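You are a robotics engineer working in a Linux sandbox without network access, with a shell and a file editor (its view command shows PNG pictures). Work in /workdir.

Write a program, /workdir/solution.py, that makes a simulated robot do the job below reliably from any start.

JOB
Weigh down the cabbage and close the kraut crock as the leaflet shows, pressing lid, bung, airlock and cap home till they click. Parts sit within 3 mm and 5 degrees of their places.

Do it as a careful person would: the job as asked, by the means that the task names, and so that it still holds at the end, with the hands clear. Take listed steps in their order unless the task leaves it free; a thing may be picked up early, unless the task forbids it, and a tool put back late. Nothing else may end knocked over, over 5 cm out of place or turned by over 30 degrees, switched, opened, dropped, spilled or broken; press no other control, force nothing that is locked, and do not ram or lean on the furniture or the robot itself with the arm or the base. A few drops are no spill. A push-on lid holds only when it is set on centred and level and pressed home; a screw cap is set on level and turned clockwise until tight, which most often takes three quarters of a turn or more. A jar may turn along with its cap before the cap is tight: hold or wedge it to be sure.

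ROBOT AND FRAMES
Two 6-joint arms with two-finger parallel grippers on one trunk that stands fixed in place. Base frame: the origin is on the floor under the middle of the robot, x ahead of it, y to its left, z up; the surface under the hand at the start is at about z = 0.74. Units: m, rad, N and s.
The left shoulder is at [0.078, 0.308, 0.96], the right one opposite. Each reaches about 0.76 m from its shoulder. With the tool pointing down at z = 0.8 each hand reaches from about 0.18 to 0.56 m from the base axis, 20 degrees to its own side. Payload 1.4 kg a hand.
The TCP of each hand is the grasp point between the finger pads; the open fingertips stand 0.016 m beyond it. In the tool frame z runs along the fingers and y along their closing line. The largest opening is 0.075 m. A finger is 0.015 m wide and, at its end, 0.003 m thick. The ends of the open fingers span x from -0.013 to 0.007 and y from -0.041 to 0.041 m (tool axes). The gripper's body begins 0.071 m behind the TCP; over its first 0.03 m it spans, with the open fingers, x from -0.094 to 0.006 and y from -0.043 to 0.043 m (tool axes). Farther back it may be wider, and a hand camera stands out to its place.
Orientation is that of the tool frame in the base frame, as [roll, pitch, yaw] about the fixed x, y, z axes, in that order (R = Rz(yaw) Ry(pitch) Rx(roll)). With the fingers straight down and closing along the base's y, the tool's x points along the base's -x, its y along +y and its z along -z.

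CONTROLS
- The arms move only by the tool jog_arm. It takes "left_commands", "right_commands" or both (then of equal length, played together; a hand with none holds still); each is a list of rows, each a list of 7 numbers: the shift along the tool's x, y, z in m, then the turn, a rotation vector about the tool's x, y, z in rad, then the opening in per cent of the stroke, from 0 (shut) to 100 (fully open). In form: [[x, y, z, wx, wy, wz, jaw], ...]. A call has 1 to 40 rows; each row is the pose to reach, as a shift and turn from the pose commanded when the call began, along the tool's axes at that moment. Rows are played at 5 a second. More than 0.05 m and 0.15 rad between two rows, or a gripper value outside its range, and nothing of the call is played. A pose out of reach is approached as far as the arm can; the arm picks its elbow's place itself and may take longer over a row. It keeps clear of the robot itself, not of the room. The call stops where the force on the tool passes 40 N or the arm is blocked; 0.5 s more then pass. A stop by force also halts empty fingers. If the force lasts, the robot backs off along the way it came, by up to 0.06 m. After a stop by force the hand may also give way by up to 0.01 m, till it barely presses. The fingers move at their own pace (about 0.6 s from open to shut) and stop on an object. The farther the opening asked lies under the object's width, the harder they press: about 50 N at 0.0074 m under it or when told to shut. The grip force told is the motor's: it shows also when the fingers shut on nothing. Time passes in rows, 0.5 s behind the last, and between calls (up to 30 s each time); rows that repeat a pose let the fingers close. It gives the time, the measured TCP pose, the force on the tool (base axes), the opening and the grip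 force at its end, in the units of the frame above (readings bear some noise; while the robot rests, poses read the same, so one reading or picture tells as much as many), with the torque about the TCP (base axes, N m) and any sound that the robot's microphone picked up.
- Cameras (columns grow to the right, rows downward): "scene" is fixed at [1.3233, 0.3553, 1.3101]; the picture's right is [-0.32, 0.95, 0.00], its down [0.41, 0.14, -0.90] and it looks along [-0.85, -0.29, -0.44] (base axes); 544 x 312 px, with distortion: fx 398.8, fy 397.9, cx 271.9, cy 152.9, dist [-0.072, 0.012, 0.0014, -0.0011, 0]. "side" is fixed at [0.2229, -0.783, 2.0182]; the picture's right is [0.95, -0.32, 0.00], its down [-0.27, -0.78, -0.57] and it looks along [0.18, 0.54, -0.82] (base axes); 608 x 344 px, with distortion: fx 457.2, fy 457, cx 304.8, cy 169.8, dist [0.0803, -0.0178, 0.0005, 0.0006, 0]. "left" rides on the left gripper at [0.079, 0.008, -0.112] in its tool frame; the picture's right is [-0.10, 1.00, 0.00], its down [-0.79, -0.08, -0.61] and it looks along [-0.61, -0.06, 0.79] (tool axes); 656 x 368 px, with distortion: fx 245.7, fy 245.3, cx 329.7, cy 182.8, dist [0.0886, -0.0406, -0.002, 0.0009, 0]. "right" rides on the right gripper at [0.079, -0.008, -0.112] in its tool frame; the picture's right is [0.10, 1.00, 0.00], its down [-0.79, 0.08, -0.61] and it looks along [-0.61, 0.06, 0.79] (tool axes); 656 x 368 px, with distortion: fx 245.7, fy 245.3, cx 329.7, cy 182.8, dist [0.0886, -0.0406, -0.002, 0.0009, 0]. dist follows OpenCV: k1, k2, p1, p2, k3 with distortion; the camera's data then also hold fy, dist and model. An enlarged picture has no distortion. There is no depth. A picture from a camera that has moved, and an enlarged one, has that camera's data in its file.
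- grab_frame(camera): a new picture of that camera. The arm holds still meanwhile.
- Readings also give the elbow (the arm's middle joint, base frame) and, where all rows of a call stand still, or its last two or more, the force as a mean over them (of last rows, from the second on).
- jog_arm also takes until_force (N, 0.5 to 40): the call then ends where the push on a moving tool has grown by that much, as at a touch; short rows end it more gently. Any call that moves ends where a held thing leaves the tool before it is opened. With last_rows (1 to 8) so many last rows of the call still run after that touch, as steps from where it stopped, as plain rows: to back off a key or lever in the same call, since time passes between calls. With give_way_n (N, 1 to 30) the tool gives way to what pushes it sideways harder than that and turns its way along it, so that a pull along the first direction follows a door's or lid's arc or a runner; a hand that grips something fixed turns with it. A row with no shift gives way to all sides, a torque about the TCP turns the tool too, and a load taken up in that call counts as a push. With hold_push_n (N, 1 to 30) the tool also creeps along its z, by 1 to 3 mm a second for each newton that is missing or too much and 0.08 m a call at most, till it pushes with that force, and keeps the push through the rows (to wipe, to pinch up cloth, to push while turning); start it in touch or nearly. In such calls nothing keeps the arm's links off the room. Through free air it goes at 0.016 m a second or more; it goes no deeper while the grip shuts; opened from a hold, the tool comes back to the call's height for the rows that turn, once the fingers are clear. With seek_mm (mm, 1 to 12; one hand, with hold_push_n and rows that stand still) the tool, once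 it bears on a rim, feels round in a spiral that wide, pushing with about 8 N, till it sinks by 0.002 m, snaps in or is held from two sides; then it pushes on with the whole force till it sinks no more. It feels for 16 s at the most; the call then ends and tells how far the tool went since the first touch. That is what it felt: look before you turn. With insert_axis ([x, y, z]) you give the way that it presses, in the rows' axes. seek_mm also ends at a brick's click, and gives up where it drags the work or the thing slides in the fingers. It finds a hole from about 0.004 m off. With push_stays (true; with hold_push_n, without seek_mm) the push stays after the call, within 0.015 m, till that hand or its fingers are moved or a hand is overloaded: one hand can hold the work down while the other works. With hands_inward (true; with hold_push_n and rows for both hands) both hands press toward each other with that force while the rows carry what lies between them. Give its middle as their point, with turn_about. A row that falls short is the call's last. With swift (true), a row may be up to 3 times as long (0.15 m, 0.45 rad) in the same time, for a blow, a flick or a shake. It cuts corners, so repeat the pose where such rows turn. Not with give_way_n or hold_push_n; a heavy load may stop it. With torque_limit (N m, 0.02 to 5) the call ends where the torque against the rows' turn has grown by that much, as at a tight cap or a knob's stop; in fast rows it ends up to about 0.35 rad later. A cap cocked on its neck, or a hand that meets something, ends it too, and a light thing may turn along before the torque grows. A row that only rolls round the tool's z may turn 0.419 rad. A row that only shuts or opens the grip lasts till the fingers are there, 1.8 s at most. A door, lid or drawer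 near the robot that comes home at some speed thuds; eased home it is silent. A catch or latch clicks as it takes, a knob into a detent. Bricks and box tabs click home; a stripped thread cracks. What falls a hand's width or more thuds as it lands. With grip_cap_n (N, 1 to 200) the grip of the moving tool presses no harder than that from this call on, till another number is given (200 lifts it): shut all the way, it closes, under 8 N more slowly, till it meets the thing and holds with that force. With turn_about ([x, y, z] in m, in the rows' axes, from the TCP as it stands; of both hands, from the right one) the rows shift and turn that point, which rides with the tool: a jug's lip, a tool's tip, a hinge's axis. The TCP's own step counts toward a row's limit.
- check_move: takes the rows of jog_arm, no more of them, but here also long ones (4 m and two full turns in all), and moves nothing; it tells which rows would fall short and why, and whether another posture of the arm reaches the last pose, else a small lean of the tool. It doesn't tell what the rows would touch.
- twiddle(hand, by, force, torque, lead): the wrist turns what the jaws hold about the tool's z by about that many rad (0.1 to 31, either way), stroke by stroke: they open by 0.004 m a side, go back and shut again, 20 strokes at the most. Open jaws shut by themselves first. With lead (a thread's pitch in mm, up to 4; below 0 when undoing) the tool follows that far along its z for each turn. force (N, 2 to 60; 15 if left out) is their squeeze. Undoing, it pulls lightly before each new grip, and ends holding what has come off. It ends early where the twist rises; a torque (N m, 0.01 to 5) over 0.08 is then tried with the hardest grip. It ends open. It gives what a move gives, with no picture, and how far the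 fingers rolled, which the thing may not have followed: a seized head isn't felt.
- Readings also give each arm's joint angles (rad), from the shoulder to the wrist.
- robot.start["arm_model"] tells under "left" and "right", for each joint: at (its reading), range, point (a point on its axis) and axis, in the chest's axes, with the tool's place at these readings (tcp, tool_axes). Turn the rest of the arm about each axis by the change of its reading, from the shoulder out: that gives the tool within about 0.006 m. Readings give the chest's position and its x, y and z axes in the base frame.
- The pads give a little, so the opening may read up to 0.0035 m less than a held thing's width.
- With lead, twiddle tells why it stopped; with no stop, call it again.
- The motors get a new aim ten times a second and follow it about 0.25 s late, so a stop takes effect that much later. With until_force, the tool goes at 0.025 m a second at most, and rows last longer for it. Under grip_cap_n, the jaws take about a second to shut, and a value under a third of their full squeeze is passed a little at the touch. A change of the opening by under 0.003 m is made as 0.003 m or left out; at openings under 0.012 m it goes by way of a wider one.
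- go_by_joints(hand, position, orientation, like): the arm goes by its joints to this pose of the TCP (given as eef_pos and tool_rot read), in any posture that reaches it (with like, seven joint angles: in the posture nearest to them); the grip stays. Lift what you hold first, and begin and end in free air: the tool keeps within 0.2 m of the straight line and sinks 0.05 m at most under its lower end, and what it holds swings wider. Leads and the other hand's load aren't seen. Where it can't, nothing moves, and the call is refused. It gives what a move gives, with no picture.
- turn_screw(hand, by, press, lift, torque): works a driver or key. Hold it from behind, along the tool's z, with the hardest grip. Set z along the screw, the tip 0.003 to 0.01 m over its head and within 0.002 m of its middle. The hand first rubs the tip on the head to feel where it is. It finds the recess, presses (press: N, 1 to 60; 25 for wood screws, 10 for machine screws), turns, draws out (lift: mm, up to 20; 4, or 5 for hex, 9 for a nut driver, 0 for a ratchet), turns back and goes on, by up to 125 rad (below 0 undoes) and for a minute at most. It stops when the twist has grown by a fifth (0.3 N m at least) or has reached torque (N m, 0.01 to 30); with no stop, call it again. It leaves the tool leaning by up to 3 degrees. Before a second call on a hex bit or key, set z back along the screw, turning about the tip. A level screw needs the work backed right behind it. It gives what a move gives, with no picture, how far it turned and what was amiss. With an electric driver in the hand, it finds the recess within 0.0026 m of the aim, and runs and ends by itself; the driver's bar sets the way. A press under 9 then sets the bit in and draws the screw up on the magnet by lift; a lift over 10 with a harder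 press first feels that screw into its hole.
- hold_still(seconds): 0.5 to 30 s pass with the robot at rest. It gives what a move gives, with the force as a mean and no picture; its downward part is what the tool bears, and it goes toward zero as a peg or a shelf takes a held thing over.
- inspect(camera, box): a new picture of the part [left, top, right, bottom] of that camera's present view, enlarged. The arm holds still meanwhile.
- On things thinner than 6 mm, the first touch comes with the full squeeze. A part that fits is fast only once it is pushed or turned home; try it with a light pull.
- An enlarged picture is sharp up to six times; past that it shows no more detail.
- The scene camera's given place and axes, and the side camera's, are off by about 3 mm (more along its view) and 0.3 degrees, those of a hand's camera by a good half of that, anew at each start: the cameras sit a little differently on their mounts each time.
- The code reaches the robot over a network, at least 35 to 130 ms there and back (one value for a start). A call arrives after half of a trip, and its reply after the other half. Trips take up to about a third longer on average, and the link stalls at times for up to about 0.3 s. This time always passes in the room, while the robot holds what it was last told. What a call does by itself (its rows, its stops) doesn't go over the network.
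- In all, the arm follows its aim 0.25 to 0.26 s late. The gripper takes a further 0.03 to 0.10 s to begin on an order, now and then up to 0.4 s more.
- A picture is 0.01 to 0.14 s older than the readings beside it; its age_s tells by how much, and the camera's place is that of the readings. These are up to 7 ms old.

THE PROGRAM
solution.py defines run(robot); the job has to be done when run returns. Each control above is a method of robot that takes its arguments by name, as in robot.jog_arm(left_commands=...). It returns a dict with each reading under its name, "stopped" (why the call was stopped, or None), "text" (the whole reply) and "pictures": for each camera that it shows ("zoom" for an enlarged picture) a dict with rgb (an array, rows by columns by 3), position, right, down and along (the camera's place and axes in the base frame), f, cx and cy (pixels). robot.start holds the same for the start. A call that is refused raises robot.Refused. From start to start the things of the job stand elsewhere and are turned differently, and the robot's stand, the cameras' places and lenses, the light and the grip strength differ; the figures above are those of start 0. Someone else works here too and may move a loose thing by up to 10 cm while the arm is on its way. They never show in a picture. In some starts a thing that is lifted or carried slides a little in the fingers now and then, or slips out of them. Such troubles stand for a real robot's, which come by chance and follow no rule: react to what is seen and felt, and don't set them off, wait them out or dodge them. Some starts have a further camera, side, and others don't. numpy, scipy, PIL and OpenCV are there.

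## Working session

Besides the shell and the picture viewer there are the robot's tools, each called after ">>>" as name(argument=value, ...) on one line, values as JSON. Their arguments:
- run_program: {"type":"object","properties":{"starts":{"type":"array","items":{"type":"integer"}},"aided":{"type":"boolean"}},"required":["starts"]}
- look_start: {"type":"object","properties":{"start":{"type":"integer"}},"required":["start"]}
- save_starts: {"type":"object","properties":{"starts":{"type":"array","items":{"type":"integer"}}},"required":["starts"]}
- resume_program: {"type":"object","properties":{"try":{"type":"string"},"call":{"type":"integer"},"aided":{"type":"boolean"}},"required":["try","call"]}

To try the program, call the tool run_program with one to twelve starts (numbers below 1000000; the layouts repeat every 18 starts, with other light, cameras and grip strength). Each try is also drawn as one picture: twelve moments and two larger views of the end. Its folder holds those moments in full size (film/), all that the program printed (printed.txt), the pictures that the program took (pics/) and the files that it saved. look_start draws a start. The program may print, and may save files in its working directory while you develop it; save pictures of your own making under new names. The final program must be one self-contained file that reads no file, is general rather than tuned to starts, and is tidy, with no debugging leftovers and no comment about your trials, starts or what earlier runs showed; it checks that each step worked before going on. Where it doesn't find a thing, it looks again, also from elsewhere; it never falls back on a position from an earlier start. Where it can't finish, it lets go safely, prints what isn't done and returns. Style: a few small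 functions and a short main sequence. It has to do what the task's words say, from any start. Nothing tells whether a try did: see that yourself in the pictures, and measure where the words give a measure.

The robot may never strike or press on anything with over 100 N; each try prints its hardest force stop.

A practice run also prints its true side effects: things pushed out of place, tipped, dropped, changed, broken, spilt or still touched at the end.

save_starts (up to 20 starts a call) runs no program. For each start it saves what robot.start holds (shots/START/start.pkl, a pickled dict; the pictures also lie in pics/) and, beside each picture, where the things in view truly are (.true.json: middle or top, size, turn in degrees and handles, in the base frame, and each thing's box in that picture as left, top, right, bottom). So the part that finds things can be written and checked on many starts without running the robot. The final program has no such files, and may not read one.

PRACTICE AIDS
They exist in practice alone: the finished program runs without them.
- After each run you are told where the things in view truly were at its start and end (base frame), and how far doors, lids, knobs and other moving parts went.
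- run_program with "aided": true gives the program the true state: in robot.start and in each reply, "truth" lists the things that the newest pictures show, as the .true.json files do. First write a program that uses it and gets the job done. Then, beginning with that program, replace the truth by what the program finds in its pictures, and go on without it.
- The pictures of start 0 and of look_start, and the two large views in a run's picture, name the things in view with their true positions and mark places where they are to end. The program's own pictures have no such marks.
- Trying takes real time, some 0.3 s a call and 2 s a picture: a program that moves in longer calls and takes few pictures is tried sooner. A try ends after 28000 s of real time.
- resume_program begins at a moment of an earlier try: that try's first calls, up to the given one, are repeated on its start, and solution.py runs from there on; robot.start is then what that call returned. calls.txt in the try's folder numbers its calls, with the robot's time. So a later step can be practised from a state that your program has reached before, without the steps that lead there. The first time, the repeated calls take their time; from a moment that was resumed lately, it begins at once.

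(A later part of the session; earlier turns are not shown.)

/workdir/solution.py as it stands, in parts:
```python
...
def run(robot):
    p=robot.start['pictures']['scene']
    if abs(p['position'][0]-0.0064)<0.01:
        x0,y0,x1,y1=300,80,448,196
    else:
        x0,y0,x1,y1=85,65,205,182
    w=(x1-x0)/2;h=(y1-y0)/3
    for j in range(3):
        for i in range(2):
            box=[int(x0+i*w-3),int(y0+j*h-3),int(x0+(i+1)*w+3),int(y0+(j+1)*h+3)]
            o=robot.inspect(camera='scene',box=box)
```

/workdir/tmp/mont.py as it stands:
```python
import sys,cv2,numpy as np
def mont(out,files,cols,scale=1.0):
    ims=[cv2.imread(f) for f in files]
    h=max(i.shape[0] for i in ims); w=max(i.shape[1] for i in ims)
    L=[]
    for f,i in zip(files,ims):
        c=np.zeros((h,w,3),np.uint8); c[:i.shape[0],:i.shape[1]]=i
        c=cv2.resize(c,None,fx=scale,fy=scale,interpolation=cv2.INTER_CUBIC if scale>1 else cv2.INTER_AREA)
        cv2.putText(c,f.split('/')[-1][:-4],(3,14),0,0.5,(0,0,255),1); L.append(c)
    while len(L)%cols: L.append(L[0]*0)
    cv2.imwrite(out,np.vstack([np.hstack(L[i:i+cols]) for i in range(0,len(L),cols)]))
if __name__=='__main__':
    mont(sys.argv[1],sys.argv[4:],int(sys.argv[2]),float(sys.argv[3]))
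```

View /workdir/tmp/m.png

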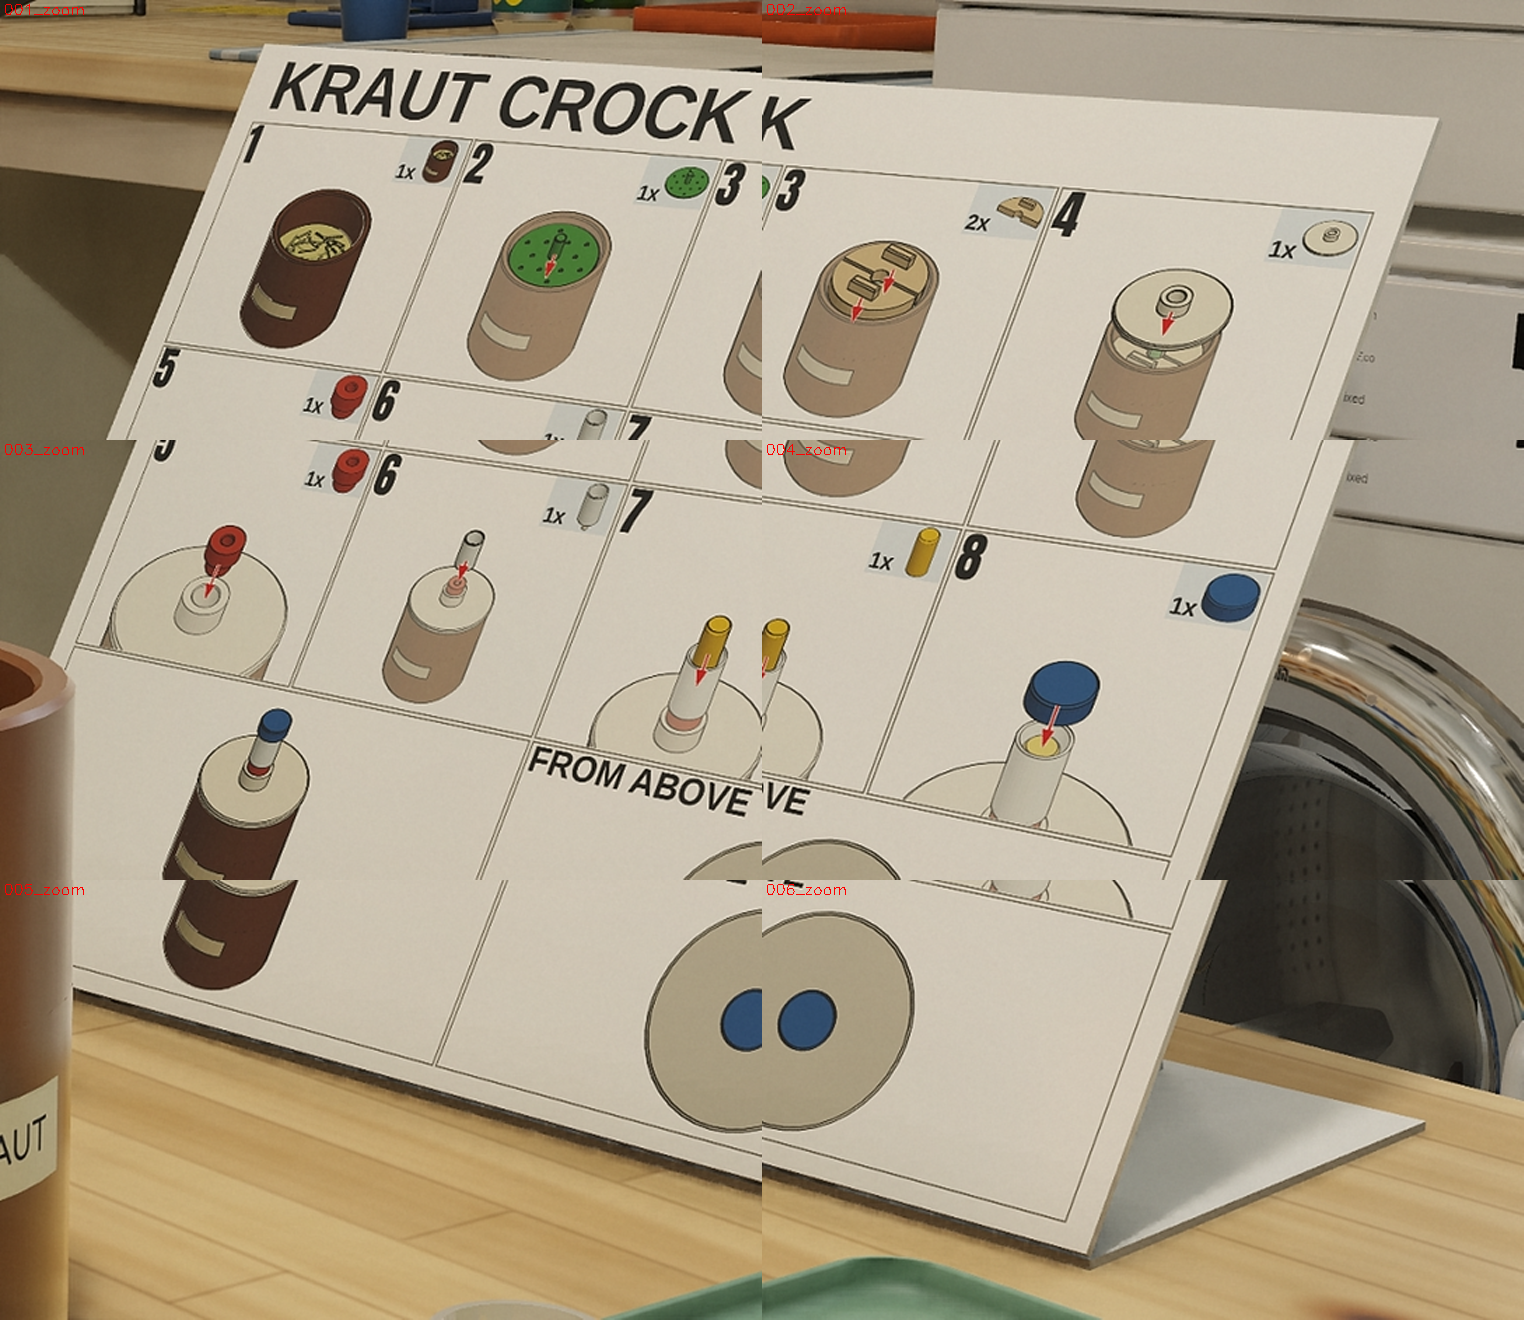

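View /workdir/tmp/m2.png

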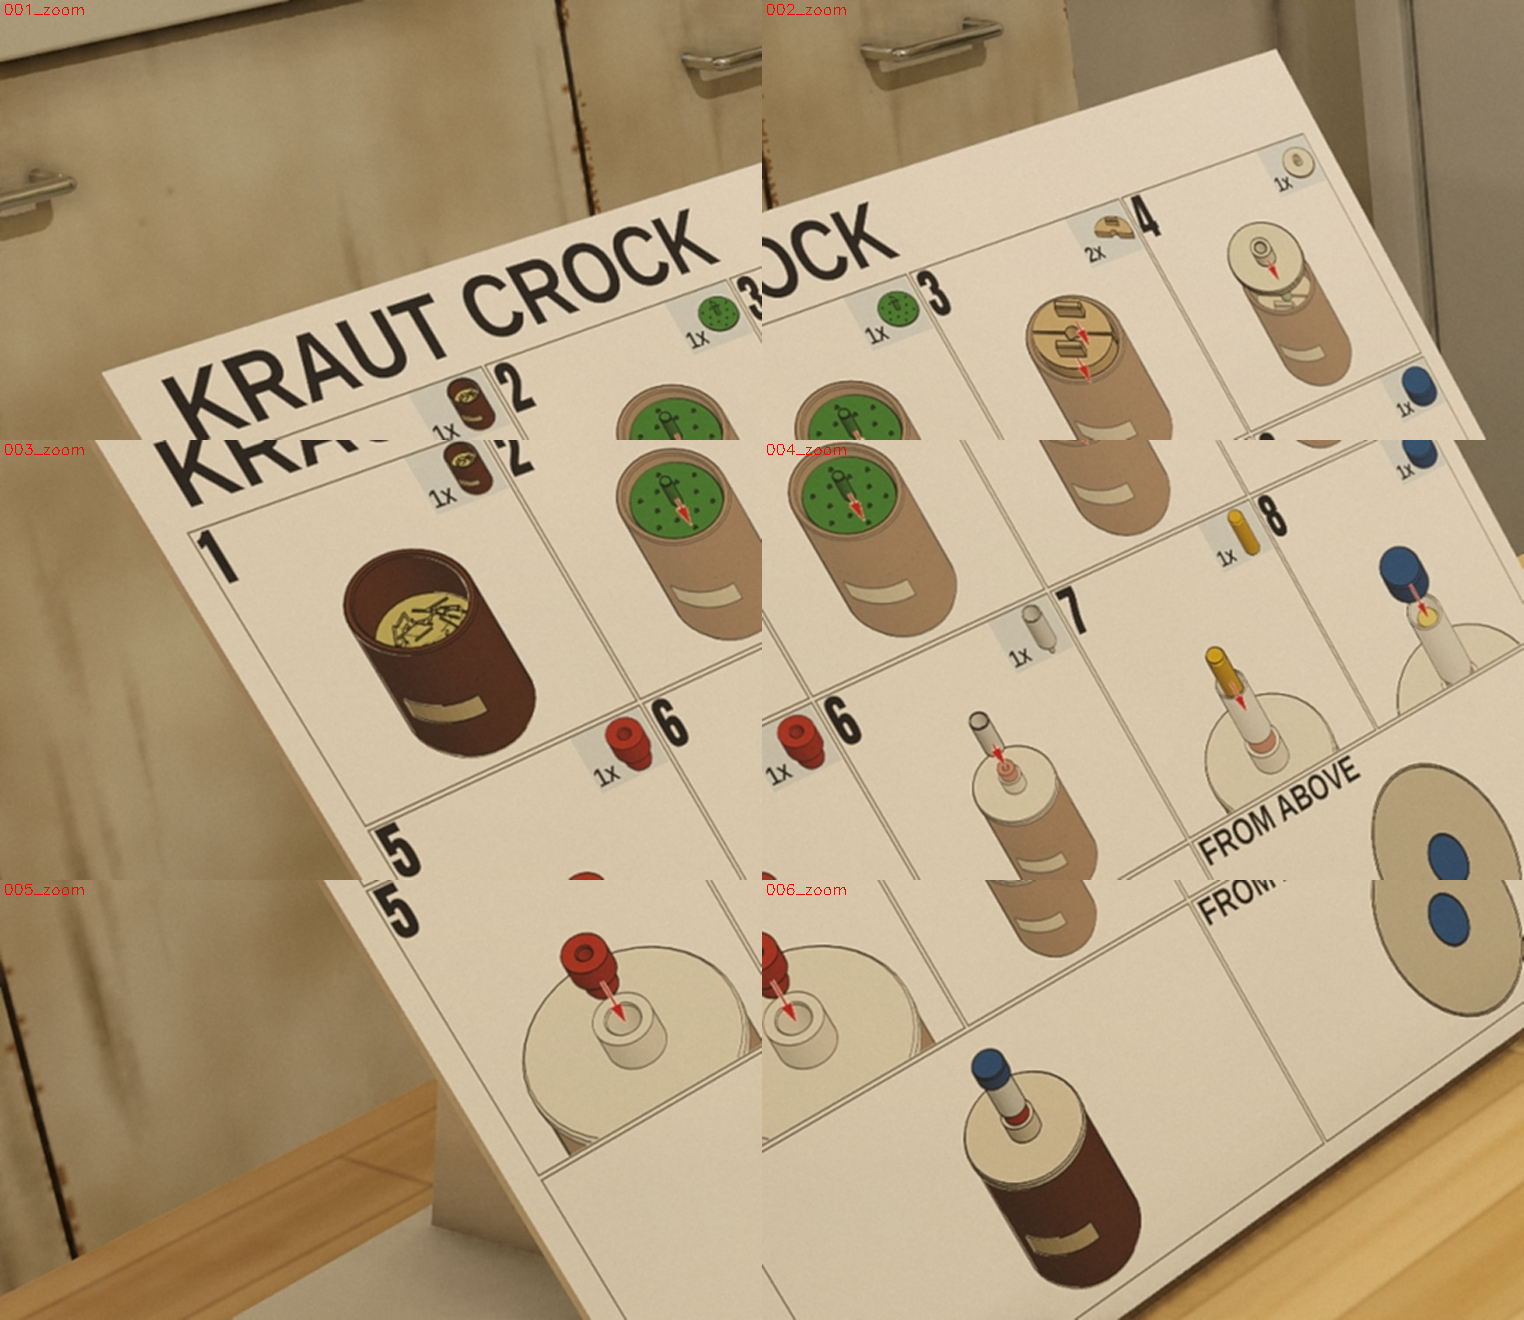

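```bash
cd /workdir; ls runs/004_start1/film; python3 -c "
import cv2
im=cv2.imread('runs/004_start1/film.png'); print(im.shape)
h=im.shape[0]
cv2.imwrite('tmp/m.png',im[int(h*0.55):])
import pickle,numpy as np
for s in (0,7):
  st=pickle.load(open(f'shots/{s}/start.pkl','rb'))
  for h in ('left','right'):
    print(st['arm_model'][h])
"
```

```text
00_0s.png
01_0s.png
02_0s.png
03_0s.png
04_0s.png
05_0s.png
06_1s.png
07_1s.png
08_1s.png
09_1s.png
10_1s.png
11_1s.png
(1000, 1280, 3)
{'at': [-0.43389, 0.09652, 0.0, 1.59785, 1.44234, 1.58022, -0.43057], 'range': [[-2.58309, 3.01942], [-1.53589, 2.05949], [0.0, 0.0], [0.03491, 3.05433], [-1.53589, 1.53589], [0.03491, 3.10669], [-2.05949, 2.05949]], 'point': [[0.06, 0.3, -0.0409], [0.0782, 0.3084, 0.0], [0.0782, 0.3084, 0.0], [0.1012, 0.3191, 0.2628], [0.3285, 0.4244, 0.2921], [0.3647, 0.4412, 0.2183], [0.3289, 0.425, 0.1828]], 'axis': [[0.0, 0.0, -1.0], [-0.4205, 0.9073, 0.0], [0.0, 0.0, 0.0], [-0.4205, 0.9073, 0.0], [-0.4205, 0.9073, 0.0], [0.9073, 0.4205, 0.005], [-0.0005, -0.0107, 0.9999]], 'slides': [False, False, False, False, False, False, False], 'tcp': [0.2849, 0.4262, 0.0518], 'tool_axes': [[-1.0, -0.0034, -0.0006], [-0.0034, 0.9999, 0.0107], [0.0005, 0.0107, -0.9999]]}
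{'at': [-0.73618, 0.07959, 0.0, 1.61059, 1.44461, 1.57813, -0.73496], 'range': [[-2.58309, 3.01942], [-1.53589, 2.05949], [0.0, 0.0], [0.03491, 3.05433], [-1.53589, 1.53589], [0.03491, 3.10669], [-2.05949, 2.05949]], 'point': [[0.06, -0.3, -0.0409], [0.0748, -0.3134, 0.0], [0.0748, -0.3134, 0.0], [0.0904, -0.3275, 0.2632], [0.2759, -0.4957, 0.2936], [0.3056, -0.5225, 0.2198], [0.2763, -0.4964, 0.1843]], 'axis': [[0.0, 0.0, 1.0], [0.6715, 0.741, 0.0], [0.0, 0.0, 0.0], [0.6715, 0.741, 0.0], [0.6715, 0.741, 0.0], [-0.741, 0.6715, -0.0069], [0.0002, -0.01, -1.0]], 'slides': [False, False, False, False, False, False, False], 'tcp': [0.2323, -0.4976, 0.0533], 'tool_axes': [[-1.0, 0.0013, -0.0002], [0.0013, 1.0, -0.01], [0.0002, -0.01, -1.0]]}
{'at': [-0.17261, 0.17837, 0.0, 1.49784, 1.46416, 1.5687, -0.17523], 'range': [[-2.58309, 3.01942], [-1.53589, 2.05949], [0.0, 0.0], [0.03491, 3.05433], [-1.53589, 1.53589], [0.03491, 3.10669], [-2.05949, 2.05949]], 'point': [[0.06, 0.3, -0.0409], [0.0797, 0.3034, 0.0], [0.0797, 0.3034, 0.0], [0.1259, 0.3115, 0.2598], [0.3721, 0.3544, 0.2937], [0.4111, 0.3612, 0.2197], [0.3722, 0.3543, 0.1844]], 'axis': [[0.0, 0.0, -1.0], [-0.1717, 0.9852, 0.0], [0.0, 0.0, 0.0], [-0.1717, 0.9852, 0.0], [-0.1717, 0.9852, 0.0], [0.9852, 0.1717, 0.0012], [-0.0015, 0.0019, 1.0]], 'slides': [False, False, False, False, False, False, False], 'tcp': [0.3284, 0.3542, 0.0533], 'tool_axes': [[-1.0, 0.0026, -0.0015], [0.0027, 1.0, -0.0019], [0.0015, -0.0019, -1.0]]}
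{'at': [-0.00087, 0.47333, 0.0, 1.61949, 1.04563, 1.57254, -0.00401], 'range': [[-2.58309, 3.01942], [-1.53589, 2.05949], [0.0, 0.0], [0.03491, 3.05433], [-1.53589, 1.53589], [0.03491, 3.10669], [-2.05949, 2.05949]], 'point': [[0.06, -0.3, -0.0409], [0.08, -0.3, 0.0], [0.08, -0.3, 0.0], [0.2004, -0.3001, 0.235], [0.4426, -0.3003, 0.1648], [0.4824, -0.3004, 0.0909], [0.443, -0.3004, 0.0555]], 'axis': [[0.0, 0.0, 1.0], [0.0008, 1.0, 0.0], [0.0, 0.0, 0.0], [0.0008, 1.0, 0.0], [0.0008, 1.0, 0.0], [-1.0, 0.0008, -0.0032], [0.0032, -0.0017, -1.0]], 'slides': [False, False, False, False, False, False, False], 'tcp': [0.3994, -0.3007, -0.0756], 'tool_axes': [[-1.0, -0.0031, -0.0032], [-0.0031, 1.0, -0.0018], [0.0032, -0.0017, -1.0]]}
```

View /workdir/tmp/m.png

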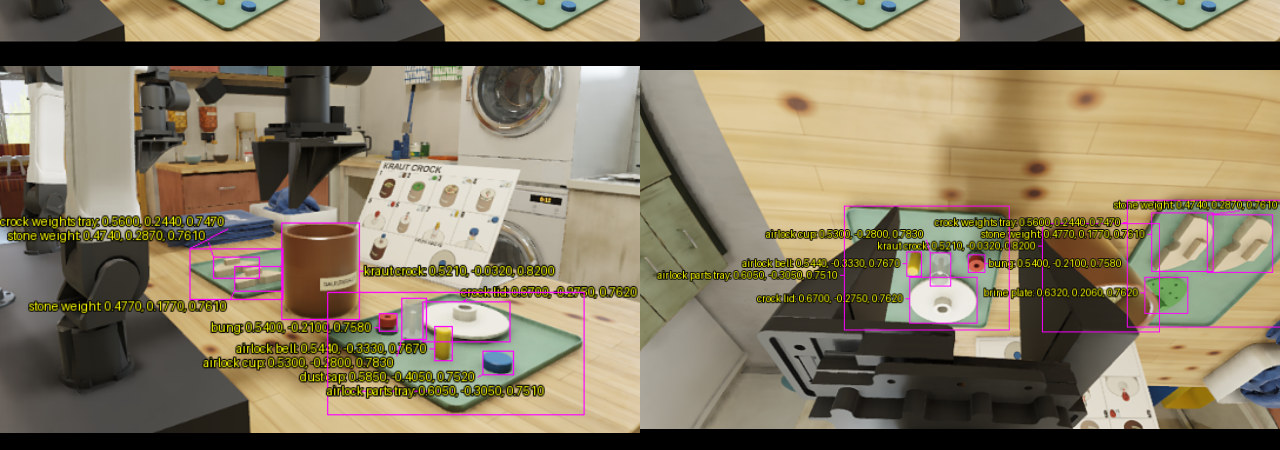

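```bash
cd /workdir; cat > tmp/util.py <<'E'
import json,cv2,numpy as np
def load(f):
    f=f.replace('.png','')
    p=json.load(open(f+'.json'))
    for k in ('position','right','down','along'): p[k]=np.array(p[k],float)
    p['rgb']=cv2.imread(f+'.png')[...,::-1].copy()
    return p
def project(p,X):
    d=np.asarray(X,float)-p['position']; z=d@p['along']
    x,y=(d@p['right'])/z,(d@p['down'])/z
    if 'dist' in p:
        k1,k2,p1,p2,k3=p['dist']; r2=x*x+y*y; g=1+k1*r2+k2*r2*r2
        x,y=x*g+2*p1*x*y+p2*(r2+2*x*x),y*g+p1*(r2+2*y*y)+2*p2*x*y
    return np.stack([p['cx']+p['f']*x,p['cy']+p.get('fy',p['f'])*y],-1)
def rectify(p,c,r0,z0,z1,ppm=8,step=5):
    v=np.array([c[0],c[1],0])-p['position']; v[2]=0; v/=np.linalg.norm(v); s=np.array([v[1],-v[0],0])
    rr=np.arange(-r0*ppm,r0*ppm)/ppm; zz=np.arange(z1*ppm,z0*ppm,-1)/ppm
    X=np.array([c[0],c[1],0.74])+rr[None,:,None]*s*1e-3+zz[:,None,None]*np.array([0,0,1e-3])
    uv=project(p,X).astype(np.float32)
    im=cv2.remap(p['rgb'],uv[...,0],uv[...,1],cv2.INTER_CUBIC)
    ov=im.copy()
    for r in range(-r0//step*step,r0,step):
        x=int((r+r0)*ppm); cv2.line(ov,(x,0),(x,im.shape[0]),(255,255,255),1); cv2.putText(im,str(r),(x,12),0,0.35,(0,0,0),1)
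    for z in range(z0//step*step,z1,step):
        y=int((z1-z)*ppm); cv2.line(ov,(0,y),(im.shape[1],y),(255,255,255),1); cv2.putText(im,str(z),(0,y),0,0.35,(0,0,0),1)
    return cv2.addWeighted(im,0.8,ov,0.2,0)
def save(f,im): cv2.imwrite(f,im[...,::-1])
def hcat(L):
    h=max(i.shape[0] for i in L)
    return np.hstack([np.pad(i,((0,h-i.shape[0]),(0,0),(0,0))) for i in L])
def vcat(L):
    w=max(i.shape[1] for i in L)
    return np.vstack([np.pad(i,((0,0),(0,w-i.shape[1]),(0,0))) for i in L])
E
python3 -c "
import sys; sys.path.insert(0,'tmp')
from util import *
d='runs/003_start1/pics/'
a=rectify(load(d+'002_zoom'),(0.54,-0.21),25,-10,45,9)
b=rectify(load(d+'003_zoom'),(0.53,-0.28),25,-10,95,7)
c=rectify(load(d+'004_zoom'),(0.544,-0.333),20,-10,60,9)
e=rectify(load(d+'006_zoom'),(0.585,-0.405),28,-10,35,9)
save('tmp/m.png',hcat([a,b,c,e]))
"; python3 -c "
import pickle,numpy as np
import sys
np.set_printoptions(precision=4,suppress=True)
for s in range(0,18,3):
  st=pickle.load(open(f'/workdir/shots/{s}/start.pkl','rb'))
  for h in ('left','right'):
    m=st['arm_model'][h]; P=np.array(m['point']); A=np.array(m['axis']); T=np.array(m['tool_axes']); q=m['at']
    # wrist centre
    t=np.linalg.lstsq(np.c_[A[5],-A[6]],P[6]-P[5],rcond=None)[0]; W=P[5]+t[0]*A[5]
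    u=np.cross(A[1],[0,0,1]); 
    ang=lambda v: np.arctan2(v@u,v[2])
    print(h,np.linalg.norm(P[3]-P[1]).round(4),np.linalg.norm(P[4]-P[3]).round(4),np.linalg.norm(W-P[4]).round(4),T@(m['tcp']-W),(W-P[1])@A[1], np.array([ang(P[3]-P[1])-q[1],ang(P[4]-P[3])-q[1]-q[3],ang(W-P[4])-q[1]-q[3]-q[4], (W-P[4])@A[5]]))
"
```

```text
left 0.264 0.2522 0.074 [ 0.0441 -0.      0.1663] 1.6189999999931345e-05 [-0.0003 -0.24   -0.0011  0.0001]
right 0.264 0.2522 0.0741 [ 0.0441 -0.      0.1662] 3.9100000000031735e-05 [ 0.0001 -0.2402 -0.0003 -0.    ]
left 0.264 0.2522 0.074 [0.044  0.     0.1663] -1.6189999999993233e-05 [-0.     -0.2402 -0.0008  0.0001]
right 0.264 0.2523 0.074 [ 0.044  -0.      0.1663] -8.519999999934234e-06 [-0.0002 -0.2401  0.0007  0.    ]
left 0.264 0.2523 0.074 [ 0.0441 -0.0001  0.1664] 3.541999999997514e-05 [ 0.0003 -0.2403 -0.0002  0.    ]
right 0.264 0.2523 0.0741 [0.044  0.     0.1663] -3.224000000001962e-05 [-0.0002 -0.2405  0.0004  0.    ]
left 0.264 0.2522 0.074 [0.0439 0.     0.1663] 2.777999999997388e-05 [ 0.0002 -0.24    0.0004 -0.    ]
right 0.264 0.2522 0.0739 [ 0.044  -0.0001  0.1664] -6.719999999986492e-06 [-0.0002 -0.2401 -0.0004 -0.    ]
left 0.264 0.2522 0.074 [ 0.044  -0.      0.1663] 1.1750000000033833e-05 [ 0.0002 -0.2402 -0.0002  0.    ]
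right 0.264 0.2523 0.074 [ 0.044  -0.      0.1662] -7.339999999998003e-05 [-0.0002 -0.2403  0.001   0.0001]
left 0.264 0.2523 0.074 [0.044  0.0001 0.1663] -6.733999999995345e-05 [-0.0001 -0.2401  0.0003 -0.    ]
right 0.264 0.2522 0.074 [0.044  0.     0.1663] -7.889952137371195e-05 [ 0.0001 -0.2404  0.0001  0.    ]
```

View /workdir/tmp/m.png

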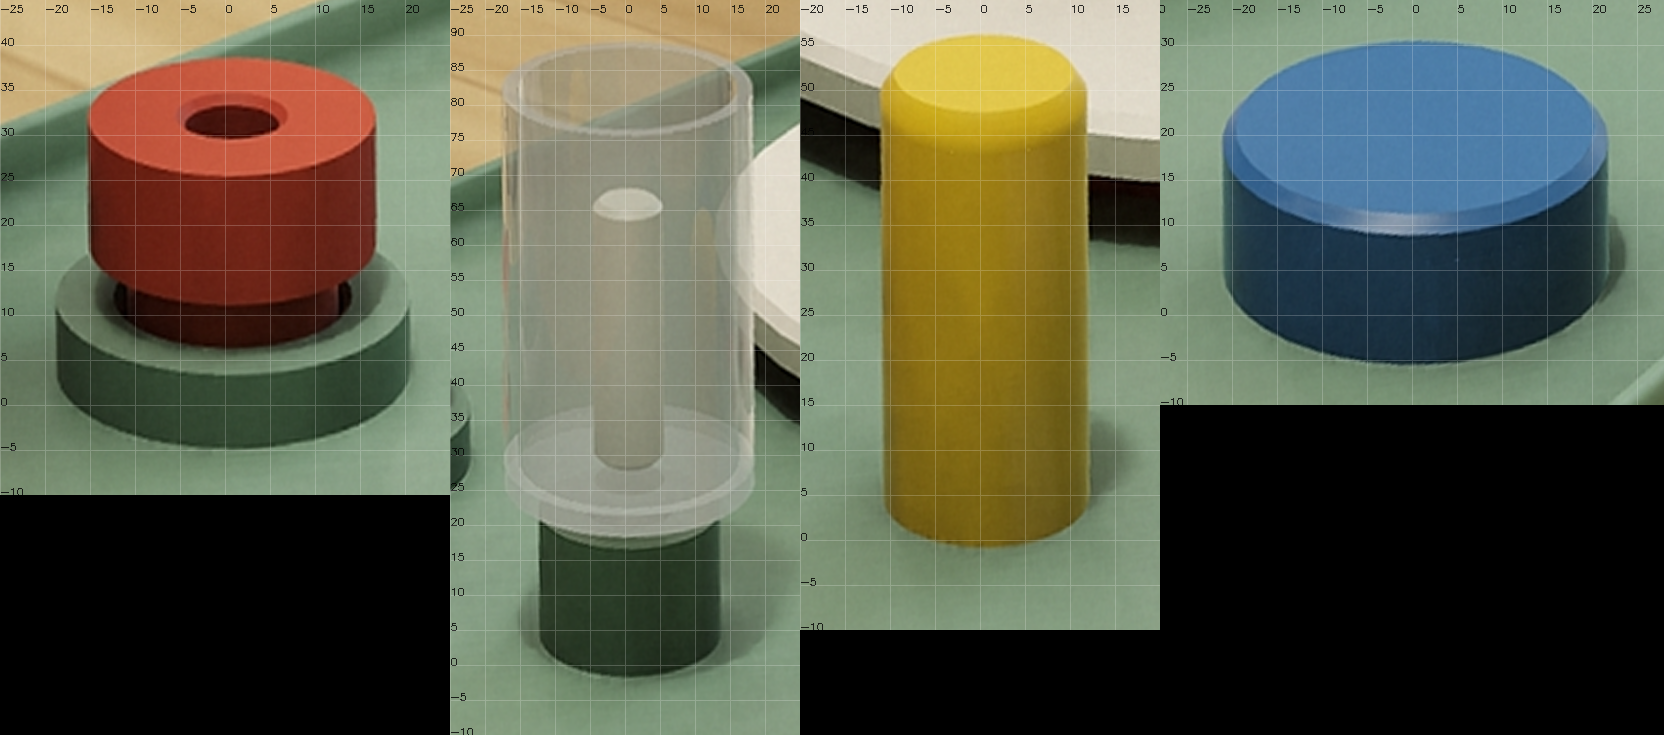

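```bash
cd /workdir; cat > solution.py <<'E'
import numpy as np, cv2, pickle, time
from scipy.spatial.transform import Rotation as Rot
np.set_printoptions(precision=4,suppress=True,linewidth=200)
def pose(p,R):
    T=np.eye(4);T[:3,:3]=R;T[:3,3]=p;return T
def aim(h,t): return Rot.from_euler('ZY',[h,-t]).as_matrix()@np.diag([-1.,1,-1])
def rd(o,h): return pose(o[h+'_eef_pos'],Rot.from_euler('xyz',o[h+'_tool_rot']).as_matrix())
def proj(p,X):
    d=np.array(X)-p['position']; z=d@p['along']
    return p['cx']+p['f']*(d@p['right'])/z, p['cy']+p['f']*(d@p['down'])/z, z
def run(robot):
    cmd={h:rd(robot.start,h) for h in('left','right')}
    log=[]
    def move(h,T,jaw=100,step=0.03):
        D=np.linalg.inv(cmd[h])@T; rv=Rot.from_matrix(D[:3,:3]).as_rotvec()
        n=int(max(np.linalg.norm(D[:3,3])/step,np.linalg.norm(rv)/0.12))+1
        rows=[[*(D[:3,3]*k/n),*(rv*k/n),jaw] for k in range(1,n+1)]
        t0=time.time()
        o=robot.jog_arm(**{h+'_commands':rows}); cmd[h]=T
        M=rd(o,h)
        print(h,'t',o['t'],'err',(M[:3,3]-T[:3,3])*1e3,np.degrees(Rot.from_matrix(M[:3,:3]@T[:3,:3].T).as_rotvec()),'F',o[h+'_contact_force'],o['stopped'],list(o['pictures']),round(time.time()-t0,2))
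        log.append({k:v for k,v in o.items() if k!='pictures'})
        return o
    def zoom(cam,X,r):
        p=robot.start['pictures'][cam]; u,v,z=proj(p,X); s=r*p['f']/z
        t0=time.time()
        robot.inspect(camera=cam,box=[int(u-s),int(v-s*0.57),int(u+s),int(v+s*0.57)]); print('zoom',time.time()-t0)
    for cam in('scene','side'):
        for X,r in [([0.556,0.025,0.82],0.2),([0.675,0.315,0.762],0.1),([0.52,0.291,0.761],0.09),([0.67,-0.225,0.762],0.12)]: zoom(cam,X,r)
    d=np.radians
    o=move('right',pose([0.5,-0.25,0.92],aim(0.1,d(30)))); print(o['text']); print(list(o))
    o=robot.hold_still(seconds=1); print(o['text'])
    o=robot.grab_frame(camera='right'); print(o['text']); print(list(o))
    zoom('scene',[0.48,-0.25,0.98],0.2)
    for k in range(4):
        move('right',pose([0.5+0.002*(k+1),-0.25,0.92],aim(0.1,d(30))))
    for k in range(4):
        move('right',pose([0.508,-0.25,0.92+0.002*(k+1)],aim(0.1,d(30))))
    for k in range(4):
        move('right',pose([0.508,-0.25+0.002*(k+1),0.928],aim(0.1,d(30))))
    move('right',pose([0.64,-0.225,0.86],aim(0.1,d(40)))); robot.grab_frame(camera='right')
    move('right',pose([0.5,-0.1,1.02],aim(0.5,d(45)))); robot.grab_frame(camera='right')
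    move('right',pose([0.556,0.025,0.98],aim(0.58,d(50)))); robot.grab_frame(camera='right')
    move('left',pose([0.35,0.3,1.0],aim(0,d(10))))
    move('left',pose([0.52,0.33,0.87],aim(0,d(25)))); robot.grab_frame(camera='left')
    print(robot.check_move(left_commands=[[-0.3,0,0,0,0,0,100]])['text'])
    pickle.dump(log,open('log.pkl','wb'))
E
```

```text
(no output)
```

>>> run_program(starts=[2], aided=true)

```text
start 2: the program ran to its end; ended at 26 s after 34 calls; force stops 0; side effects: none; picture: runs/005_start2/film.png
truly, at the start (base frame, m): kraut crock middle [0.556, 0.025, 0.82], turned 87.0 degrees; brine plate middle [0.675, 0.315, 0.762], turned -90.0 degrees; stone weight middle [0.52, 0.401, 0.761], turned 0.0 degrees; stone weight middle [0.52, 0.291, 0.761], turned 0.0 degrees; airlock bell middle [0.54, -0.3, 0.767], turned -90.0 degrees; crock lid middle [0.67, -0.225, 0.762], turned -90.0 degrees; bung middle [0.54, -0.16, 0.758], turned -90.0 degrees; airlock cup middle [0.53, -0.23, 0.783], turned -90.0 degrees; dust cap middle [0.585, -0.355, 0.752], turned -90.0 degrees
truly, at the end (base frame, m): kraut crock middle [0.556, 0.025, 0.82], turned 87.0 degrees; brine plate middle [0.675, 0.315, 0.762], turned -90.0 degrees; stone weight middle [0.52, 0.401, 0.761], turned 0.0 degrees; stone weight middle [0.52, 0.291, 0.761], turned 0.0 degrees; airlock bell middle [0.54, -0.3, 0.767], turned -90.0 degrees; crock lid middle [0.67, -0.225, 0.762], turned -90.0 degrees; bung middle [0.54, -0.16, 0.758], turned -90.0 degrees; airlock cup middle [0.53, -0.23, 0.783], turned -90.0 degrees; dust cap middle [0.585, -0.355, 0.752], turned -90.0 degrees; crock weights tray middle [0.605, 0.355, 0.747], turned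 -90.0 degrees; airlock parts tray middle [0.605, -0.255, 0.751], turned -90.0 degrees; kraut crock leaflet middle [0.905, 0.063, 0.873], turned -93.0 degrees
ce: [-0.1, 0.5, -0.7]
left_mean force: [-0.13, -0.12, -0.09]
left_moment: [0.03, -0.02, -0.04]
left_finger_gap: 0.0751
left_finger_force: 0.0
left_joint angles: [0.721, 0.204, 0.0, 1.468, 1.466, 1.571, 0.717]
left_elbow: [0.1149, 0.2517, 1.219]
right_eef_pos: [0.4995, -0.2487, 0.9221]
right_tool_rot: [3.14, 0.523, -3.04]
right_contact_force: [0.6, 0.4, -0.3]
right_mean force: [0.28, -0.06, 0.21]
right_moment: [0.03, -0.02, -0.02]
right_finger_gap: 0.0751
right_finger_force: 0.0
right_joint angles: [0.117, 0.365, 0.0, 1.663, 0.59, 1.576, 0.014]
right_elbow: [0.1731, -0.2868, 1.2071]
chest position: [0.0001, -0.0001, 0.96]
chest axes: [[1.0, 0.0, 0.0], [0.0, 1.0, 0.0], [0.0, 0.0, 1.0]]
taken
['stopped', 'text', 'taken', 'truth', 'pictures']
zoom 0.5374577045440674
right t 6.6 err [-1.   1.   1.4] [0.174  0.0519 0.0795] F [-1.3, -1.1, -0.3] None [] 0.95
right t 7.4 err [0.1 0.7 1.8] [ 0.1964 -0.1764 -0.0347] F [-1.9, 0.8, 0.1] None [] 0.96
right t 8.2 err [-0.1  0.9  0.6] [ 0.1964 -0.1764 -0.0347] F [-1.4, -0.8, -0.5] None [] 0.92
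right t 9.1 err [0.1 0.3 1.2] [ 0.2076 -0.2904 -0.0345] F [-2.7, -0.1, -0.9] None [] 1.02
right t 9.8 err [ 0.4  0.3 -0.4] [ 0.1908 -0.1193 -0.0348] F [-1.0, 0.3, -0.6] None [] 0.94
right t 10.6 err [ 0.5  0.8 -0.6] [ 0.1908 -0.1193 -0.0348] F [-0.5, -0.2, -0.6] None [] 1.17
right t 11.4 err [ 0.9  0.4 -0.5] [ 0.1908 -0.1193 -0.0348] F [-2.2, -0.9, -0.2] None [] 1.31
right t 12.2 err [ 0.2  0.4 -1.7] [ 0.174   0.0517 -0.0351] F [0.2, -0.4, -1.6] None [] 1.16
right t 13.0 err [ 0.1 -0.7 -1.4] [ 0.0753  0.0419 -0.0923] F [0.9, 1.1, 0.0] None [] 1.1
right t 13.8 err [ 0.9 -0.7 -0.1] [ 0.0866 -0.072   0.0223] F [-0.6, -0.4, -0.7] None [] 1.03
right t 14.6 err [ 0.8 -0.5 -0.4] [ 0.098  -0.186   0.0224] F [0.2, -0.9, 0.4] None [] 0.88
right t 15.3 err [1.6 0.4 0.5] [ 0.098  -0.186   0.0224] F [-0.9, -1.0, -0.6] None [] 1.17
right t 16.9 err [1.3 1.5 1. ] [ 0.1674 -0.091  -0.0055] F [-3.1, 0.1, 0.2] None [] 2.18
right t 19.4 err [ 1.1  1.8 -0.5] [ 0.1884  0.1281 -0.1406] F [-0.6, -0.2, -0.8] None [] 3.99
right t 21.1 err [-1.3  0.5  2.2] [-0.0669 -0.2726 -0.0973] F [-3.1, -2.3, -1.0] None [] 1.77
left t 23.3 err [1.  0.1 0.3] [ 0.3156 -0.0262  0.2616] F [-1.6, 0.3, 0.1] None [] 2.76
left t 25.5 err [-0.5 -0.7 -0.5] [-0.0829  0.0762  0.1673] F [-2.9, 0.1, 0.1] None [] 3.79
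left hand would fall short: row 1 (row 1: the arm can't take that pose from this posture; short by 0.191 m and 0.0 rad; no clear posture reaches the last pose from here)
```

```bash
cd /workdir; head -c 2500 runs/005_start2/printed.txt; ls runs/005_start2 runs/005_start2/pics | tr '\n' ' '; python3 tmp/mont.py tmp/m.png 3 1 runs/005_start2/pics/*zoom.png;  python3 tmp/mont.py tmp/m2.png 2 1 runs/005_start2/pics/0[0-9][1-9]_right.png runs/005_start2/pics/0[1-9][0-9]_left.png
```

```text
zoom 0.6185917854309082
zoom 0.42874598503112793
zoom 0.4781486988067627
zoom 0.4154832363128662
zoom 0.8617322444915771
zoom 0.5571651458740234
zoom 0.4305574893951416
zoom 0.44831323623657227
right t 3.9 err [-0.4  1.3  2.5] [ 0.0866 -0.072   0.0796] F [2.1, -0.2, 1.4] None [] 4.11
t: 3.9
left_eef_pos: [0.26, 0.0862, 1.0132]
left_tool_rot: [-3.138, 0.003, 3.138]
left_contact_force: [0.5, -0.4, 0.8]
left_moment: [-0.01, -0.04, 0.0]
left_finger_gap: 0.0751
left_finger_force: 0.0
left_joint angles: [0.721, 0.204, 0.0, 1.468, 1.466, 1.571, 0.717]
left_elbow: [0.1149, 0.2517, 1.219]
right_eef_pos: [0.4996, -0.2487, 0.9225]
right_tool_rot: [3.14, 0.525, -3.041]
right_contact_force: [2.1, -0.2, 1.4]
right_moment: [-0.03, 0.02, 0.05]
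right_finger_gap: 0.0751
right_finger_force: 0.0
right_joint angles: [0.117, 0.363, 0.0, 1.663, 0.59, 1.578, 0.014]
right_elbow: [0.1731, -0.2868, 1.2071]
right joints allow a turn about the tool's z of: [2.094, -2.094]
chest position: [0.0001, -0.0001, 0.96]
chest axes: [[1.0, 0.0, 0.0], [0.0, 1.0, 0.0], [0.0, 0.0, 1.0]]
['stopped', 'text', 't', 'left_eef_pos', 'left_tool_rot', 'left_contact_force', 'left_moment', 'left_finger_gap', 'left_finger_force', 'left_joint angles', 'left_elbow', 'right_eef_pos', 'right_tool_rot', 'right_contact_force', 'right_moment', 'right_finger_gap', 'right_finger_force', 'right_joint angles', 'right_elbow', "right joints allow a turn about the tool's z of", 'chest position', 'chest axes', 'truth', 'pictures']
t: 5.5
left_eef_pos: [0.26, 0.0862, 1.0132]
left_tool_rot: [-3.138, 0.003, 3.138]
left_contact_force: [-0.1, 0.5, -0.7]
left_mean force: [-0.13, -0.12, -0.09]
left_moment: [0.03, -0.02, -0.04]
left_finger_gap: 0.0751
left_finger_force: 0.0
left_joint angles: [0.721, 0.204, 0.0, 1.468, 1.466, 1.571, 0.717]
left_elbow: [0.1149, 0.2517, 1.219]
right_eef_pos: [0.4995, -0.2487, 0.9221]
right_tool_rot: [3.14, 0.523, -3.04]
right_contact_force: [0.6, 0.4, -0.3]
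right_mean force: [0.28, -0.06, 0.21]
right_moment: [0.03, -0.02, -0.02]
right_finger_gap: 0.0751
right_finger_force: 0.0
right_joint angles: [0.117, 0.365, 0.0, 1.663, 0.59, 1.576, 0.014]
right_elbow: [0.1731, -0.2868, 1.2071]
chest position: [0.0001, -0.0001, 0.96]
chest axes: [[1.0, 0.0, 0.0], [0.0, 1.0, 0.0], [0.0, 0.0, 1.0]]
taken
['stopped', 'text', 'taken', 'truth', 'pictures']
zoom 0.5374577045440674
right t 6.6 err [-1.   1.   1.4] [0.174  0.0519 0.0795] F [-1.3, -1.1, -0.3] None [] 0.95
right t 7.4 err [0.1 0.7 1.8] [ 0.1964 -0.1764 -0.runs/005_start2: calls.txt film film.png log.pkl pics printed.txt solution.py  runs/005_start2/pics: 000_left.json 000_left.png 000_right.json 000_right.png 000_scene.json 000_scene.png 000_side.json 000_side.png 001_zoom.json 001_zoom.png 002_zoom.json 002_zoom.png 003_zoom.json 003_zoom.png 004_zoom.json 004_zoom.png 005_zoom.json 005_zoom.png 006_zoom.json 006_zoom.png 007_zoom.json 007_zoom.png 008_zoom.json 008_zoom.png 012_right.json 012_right.png 013_zoom.json 013_zoom.png 029_right.json 029_right.png 031_right.json 031_right.png 033_right.json 033_right.png 037_left.json 037_left.png 
```

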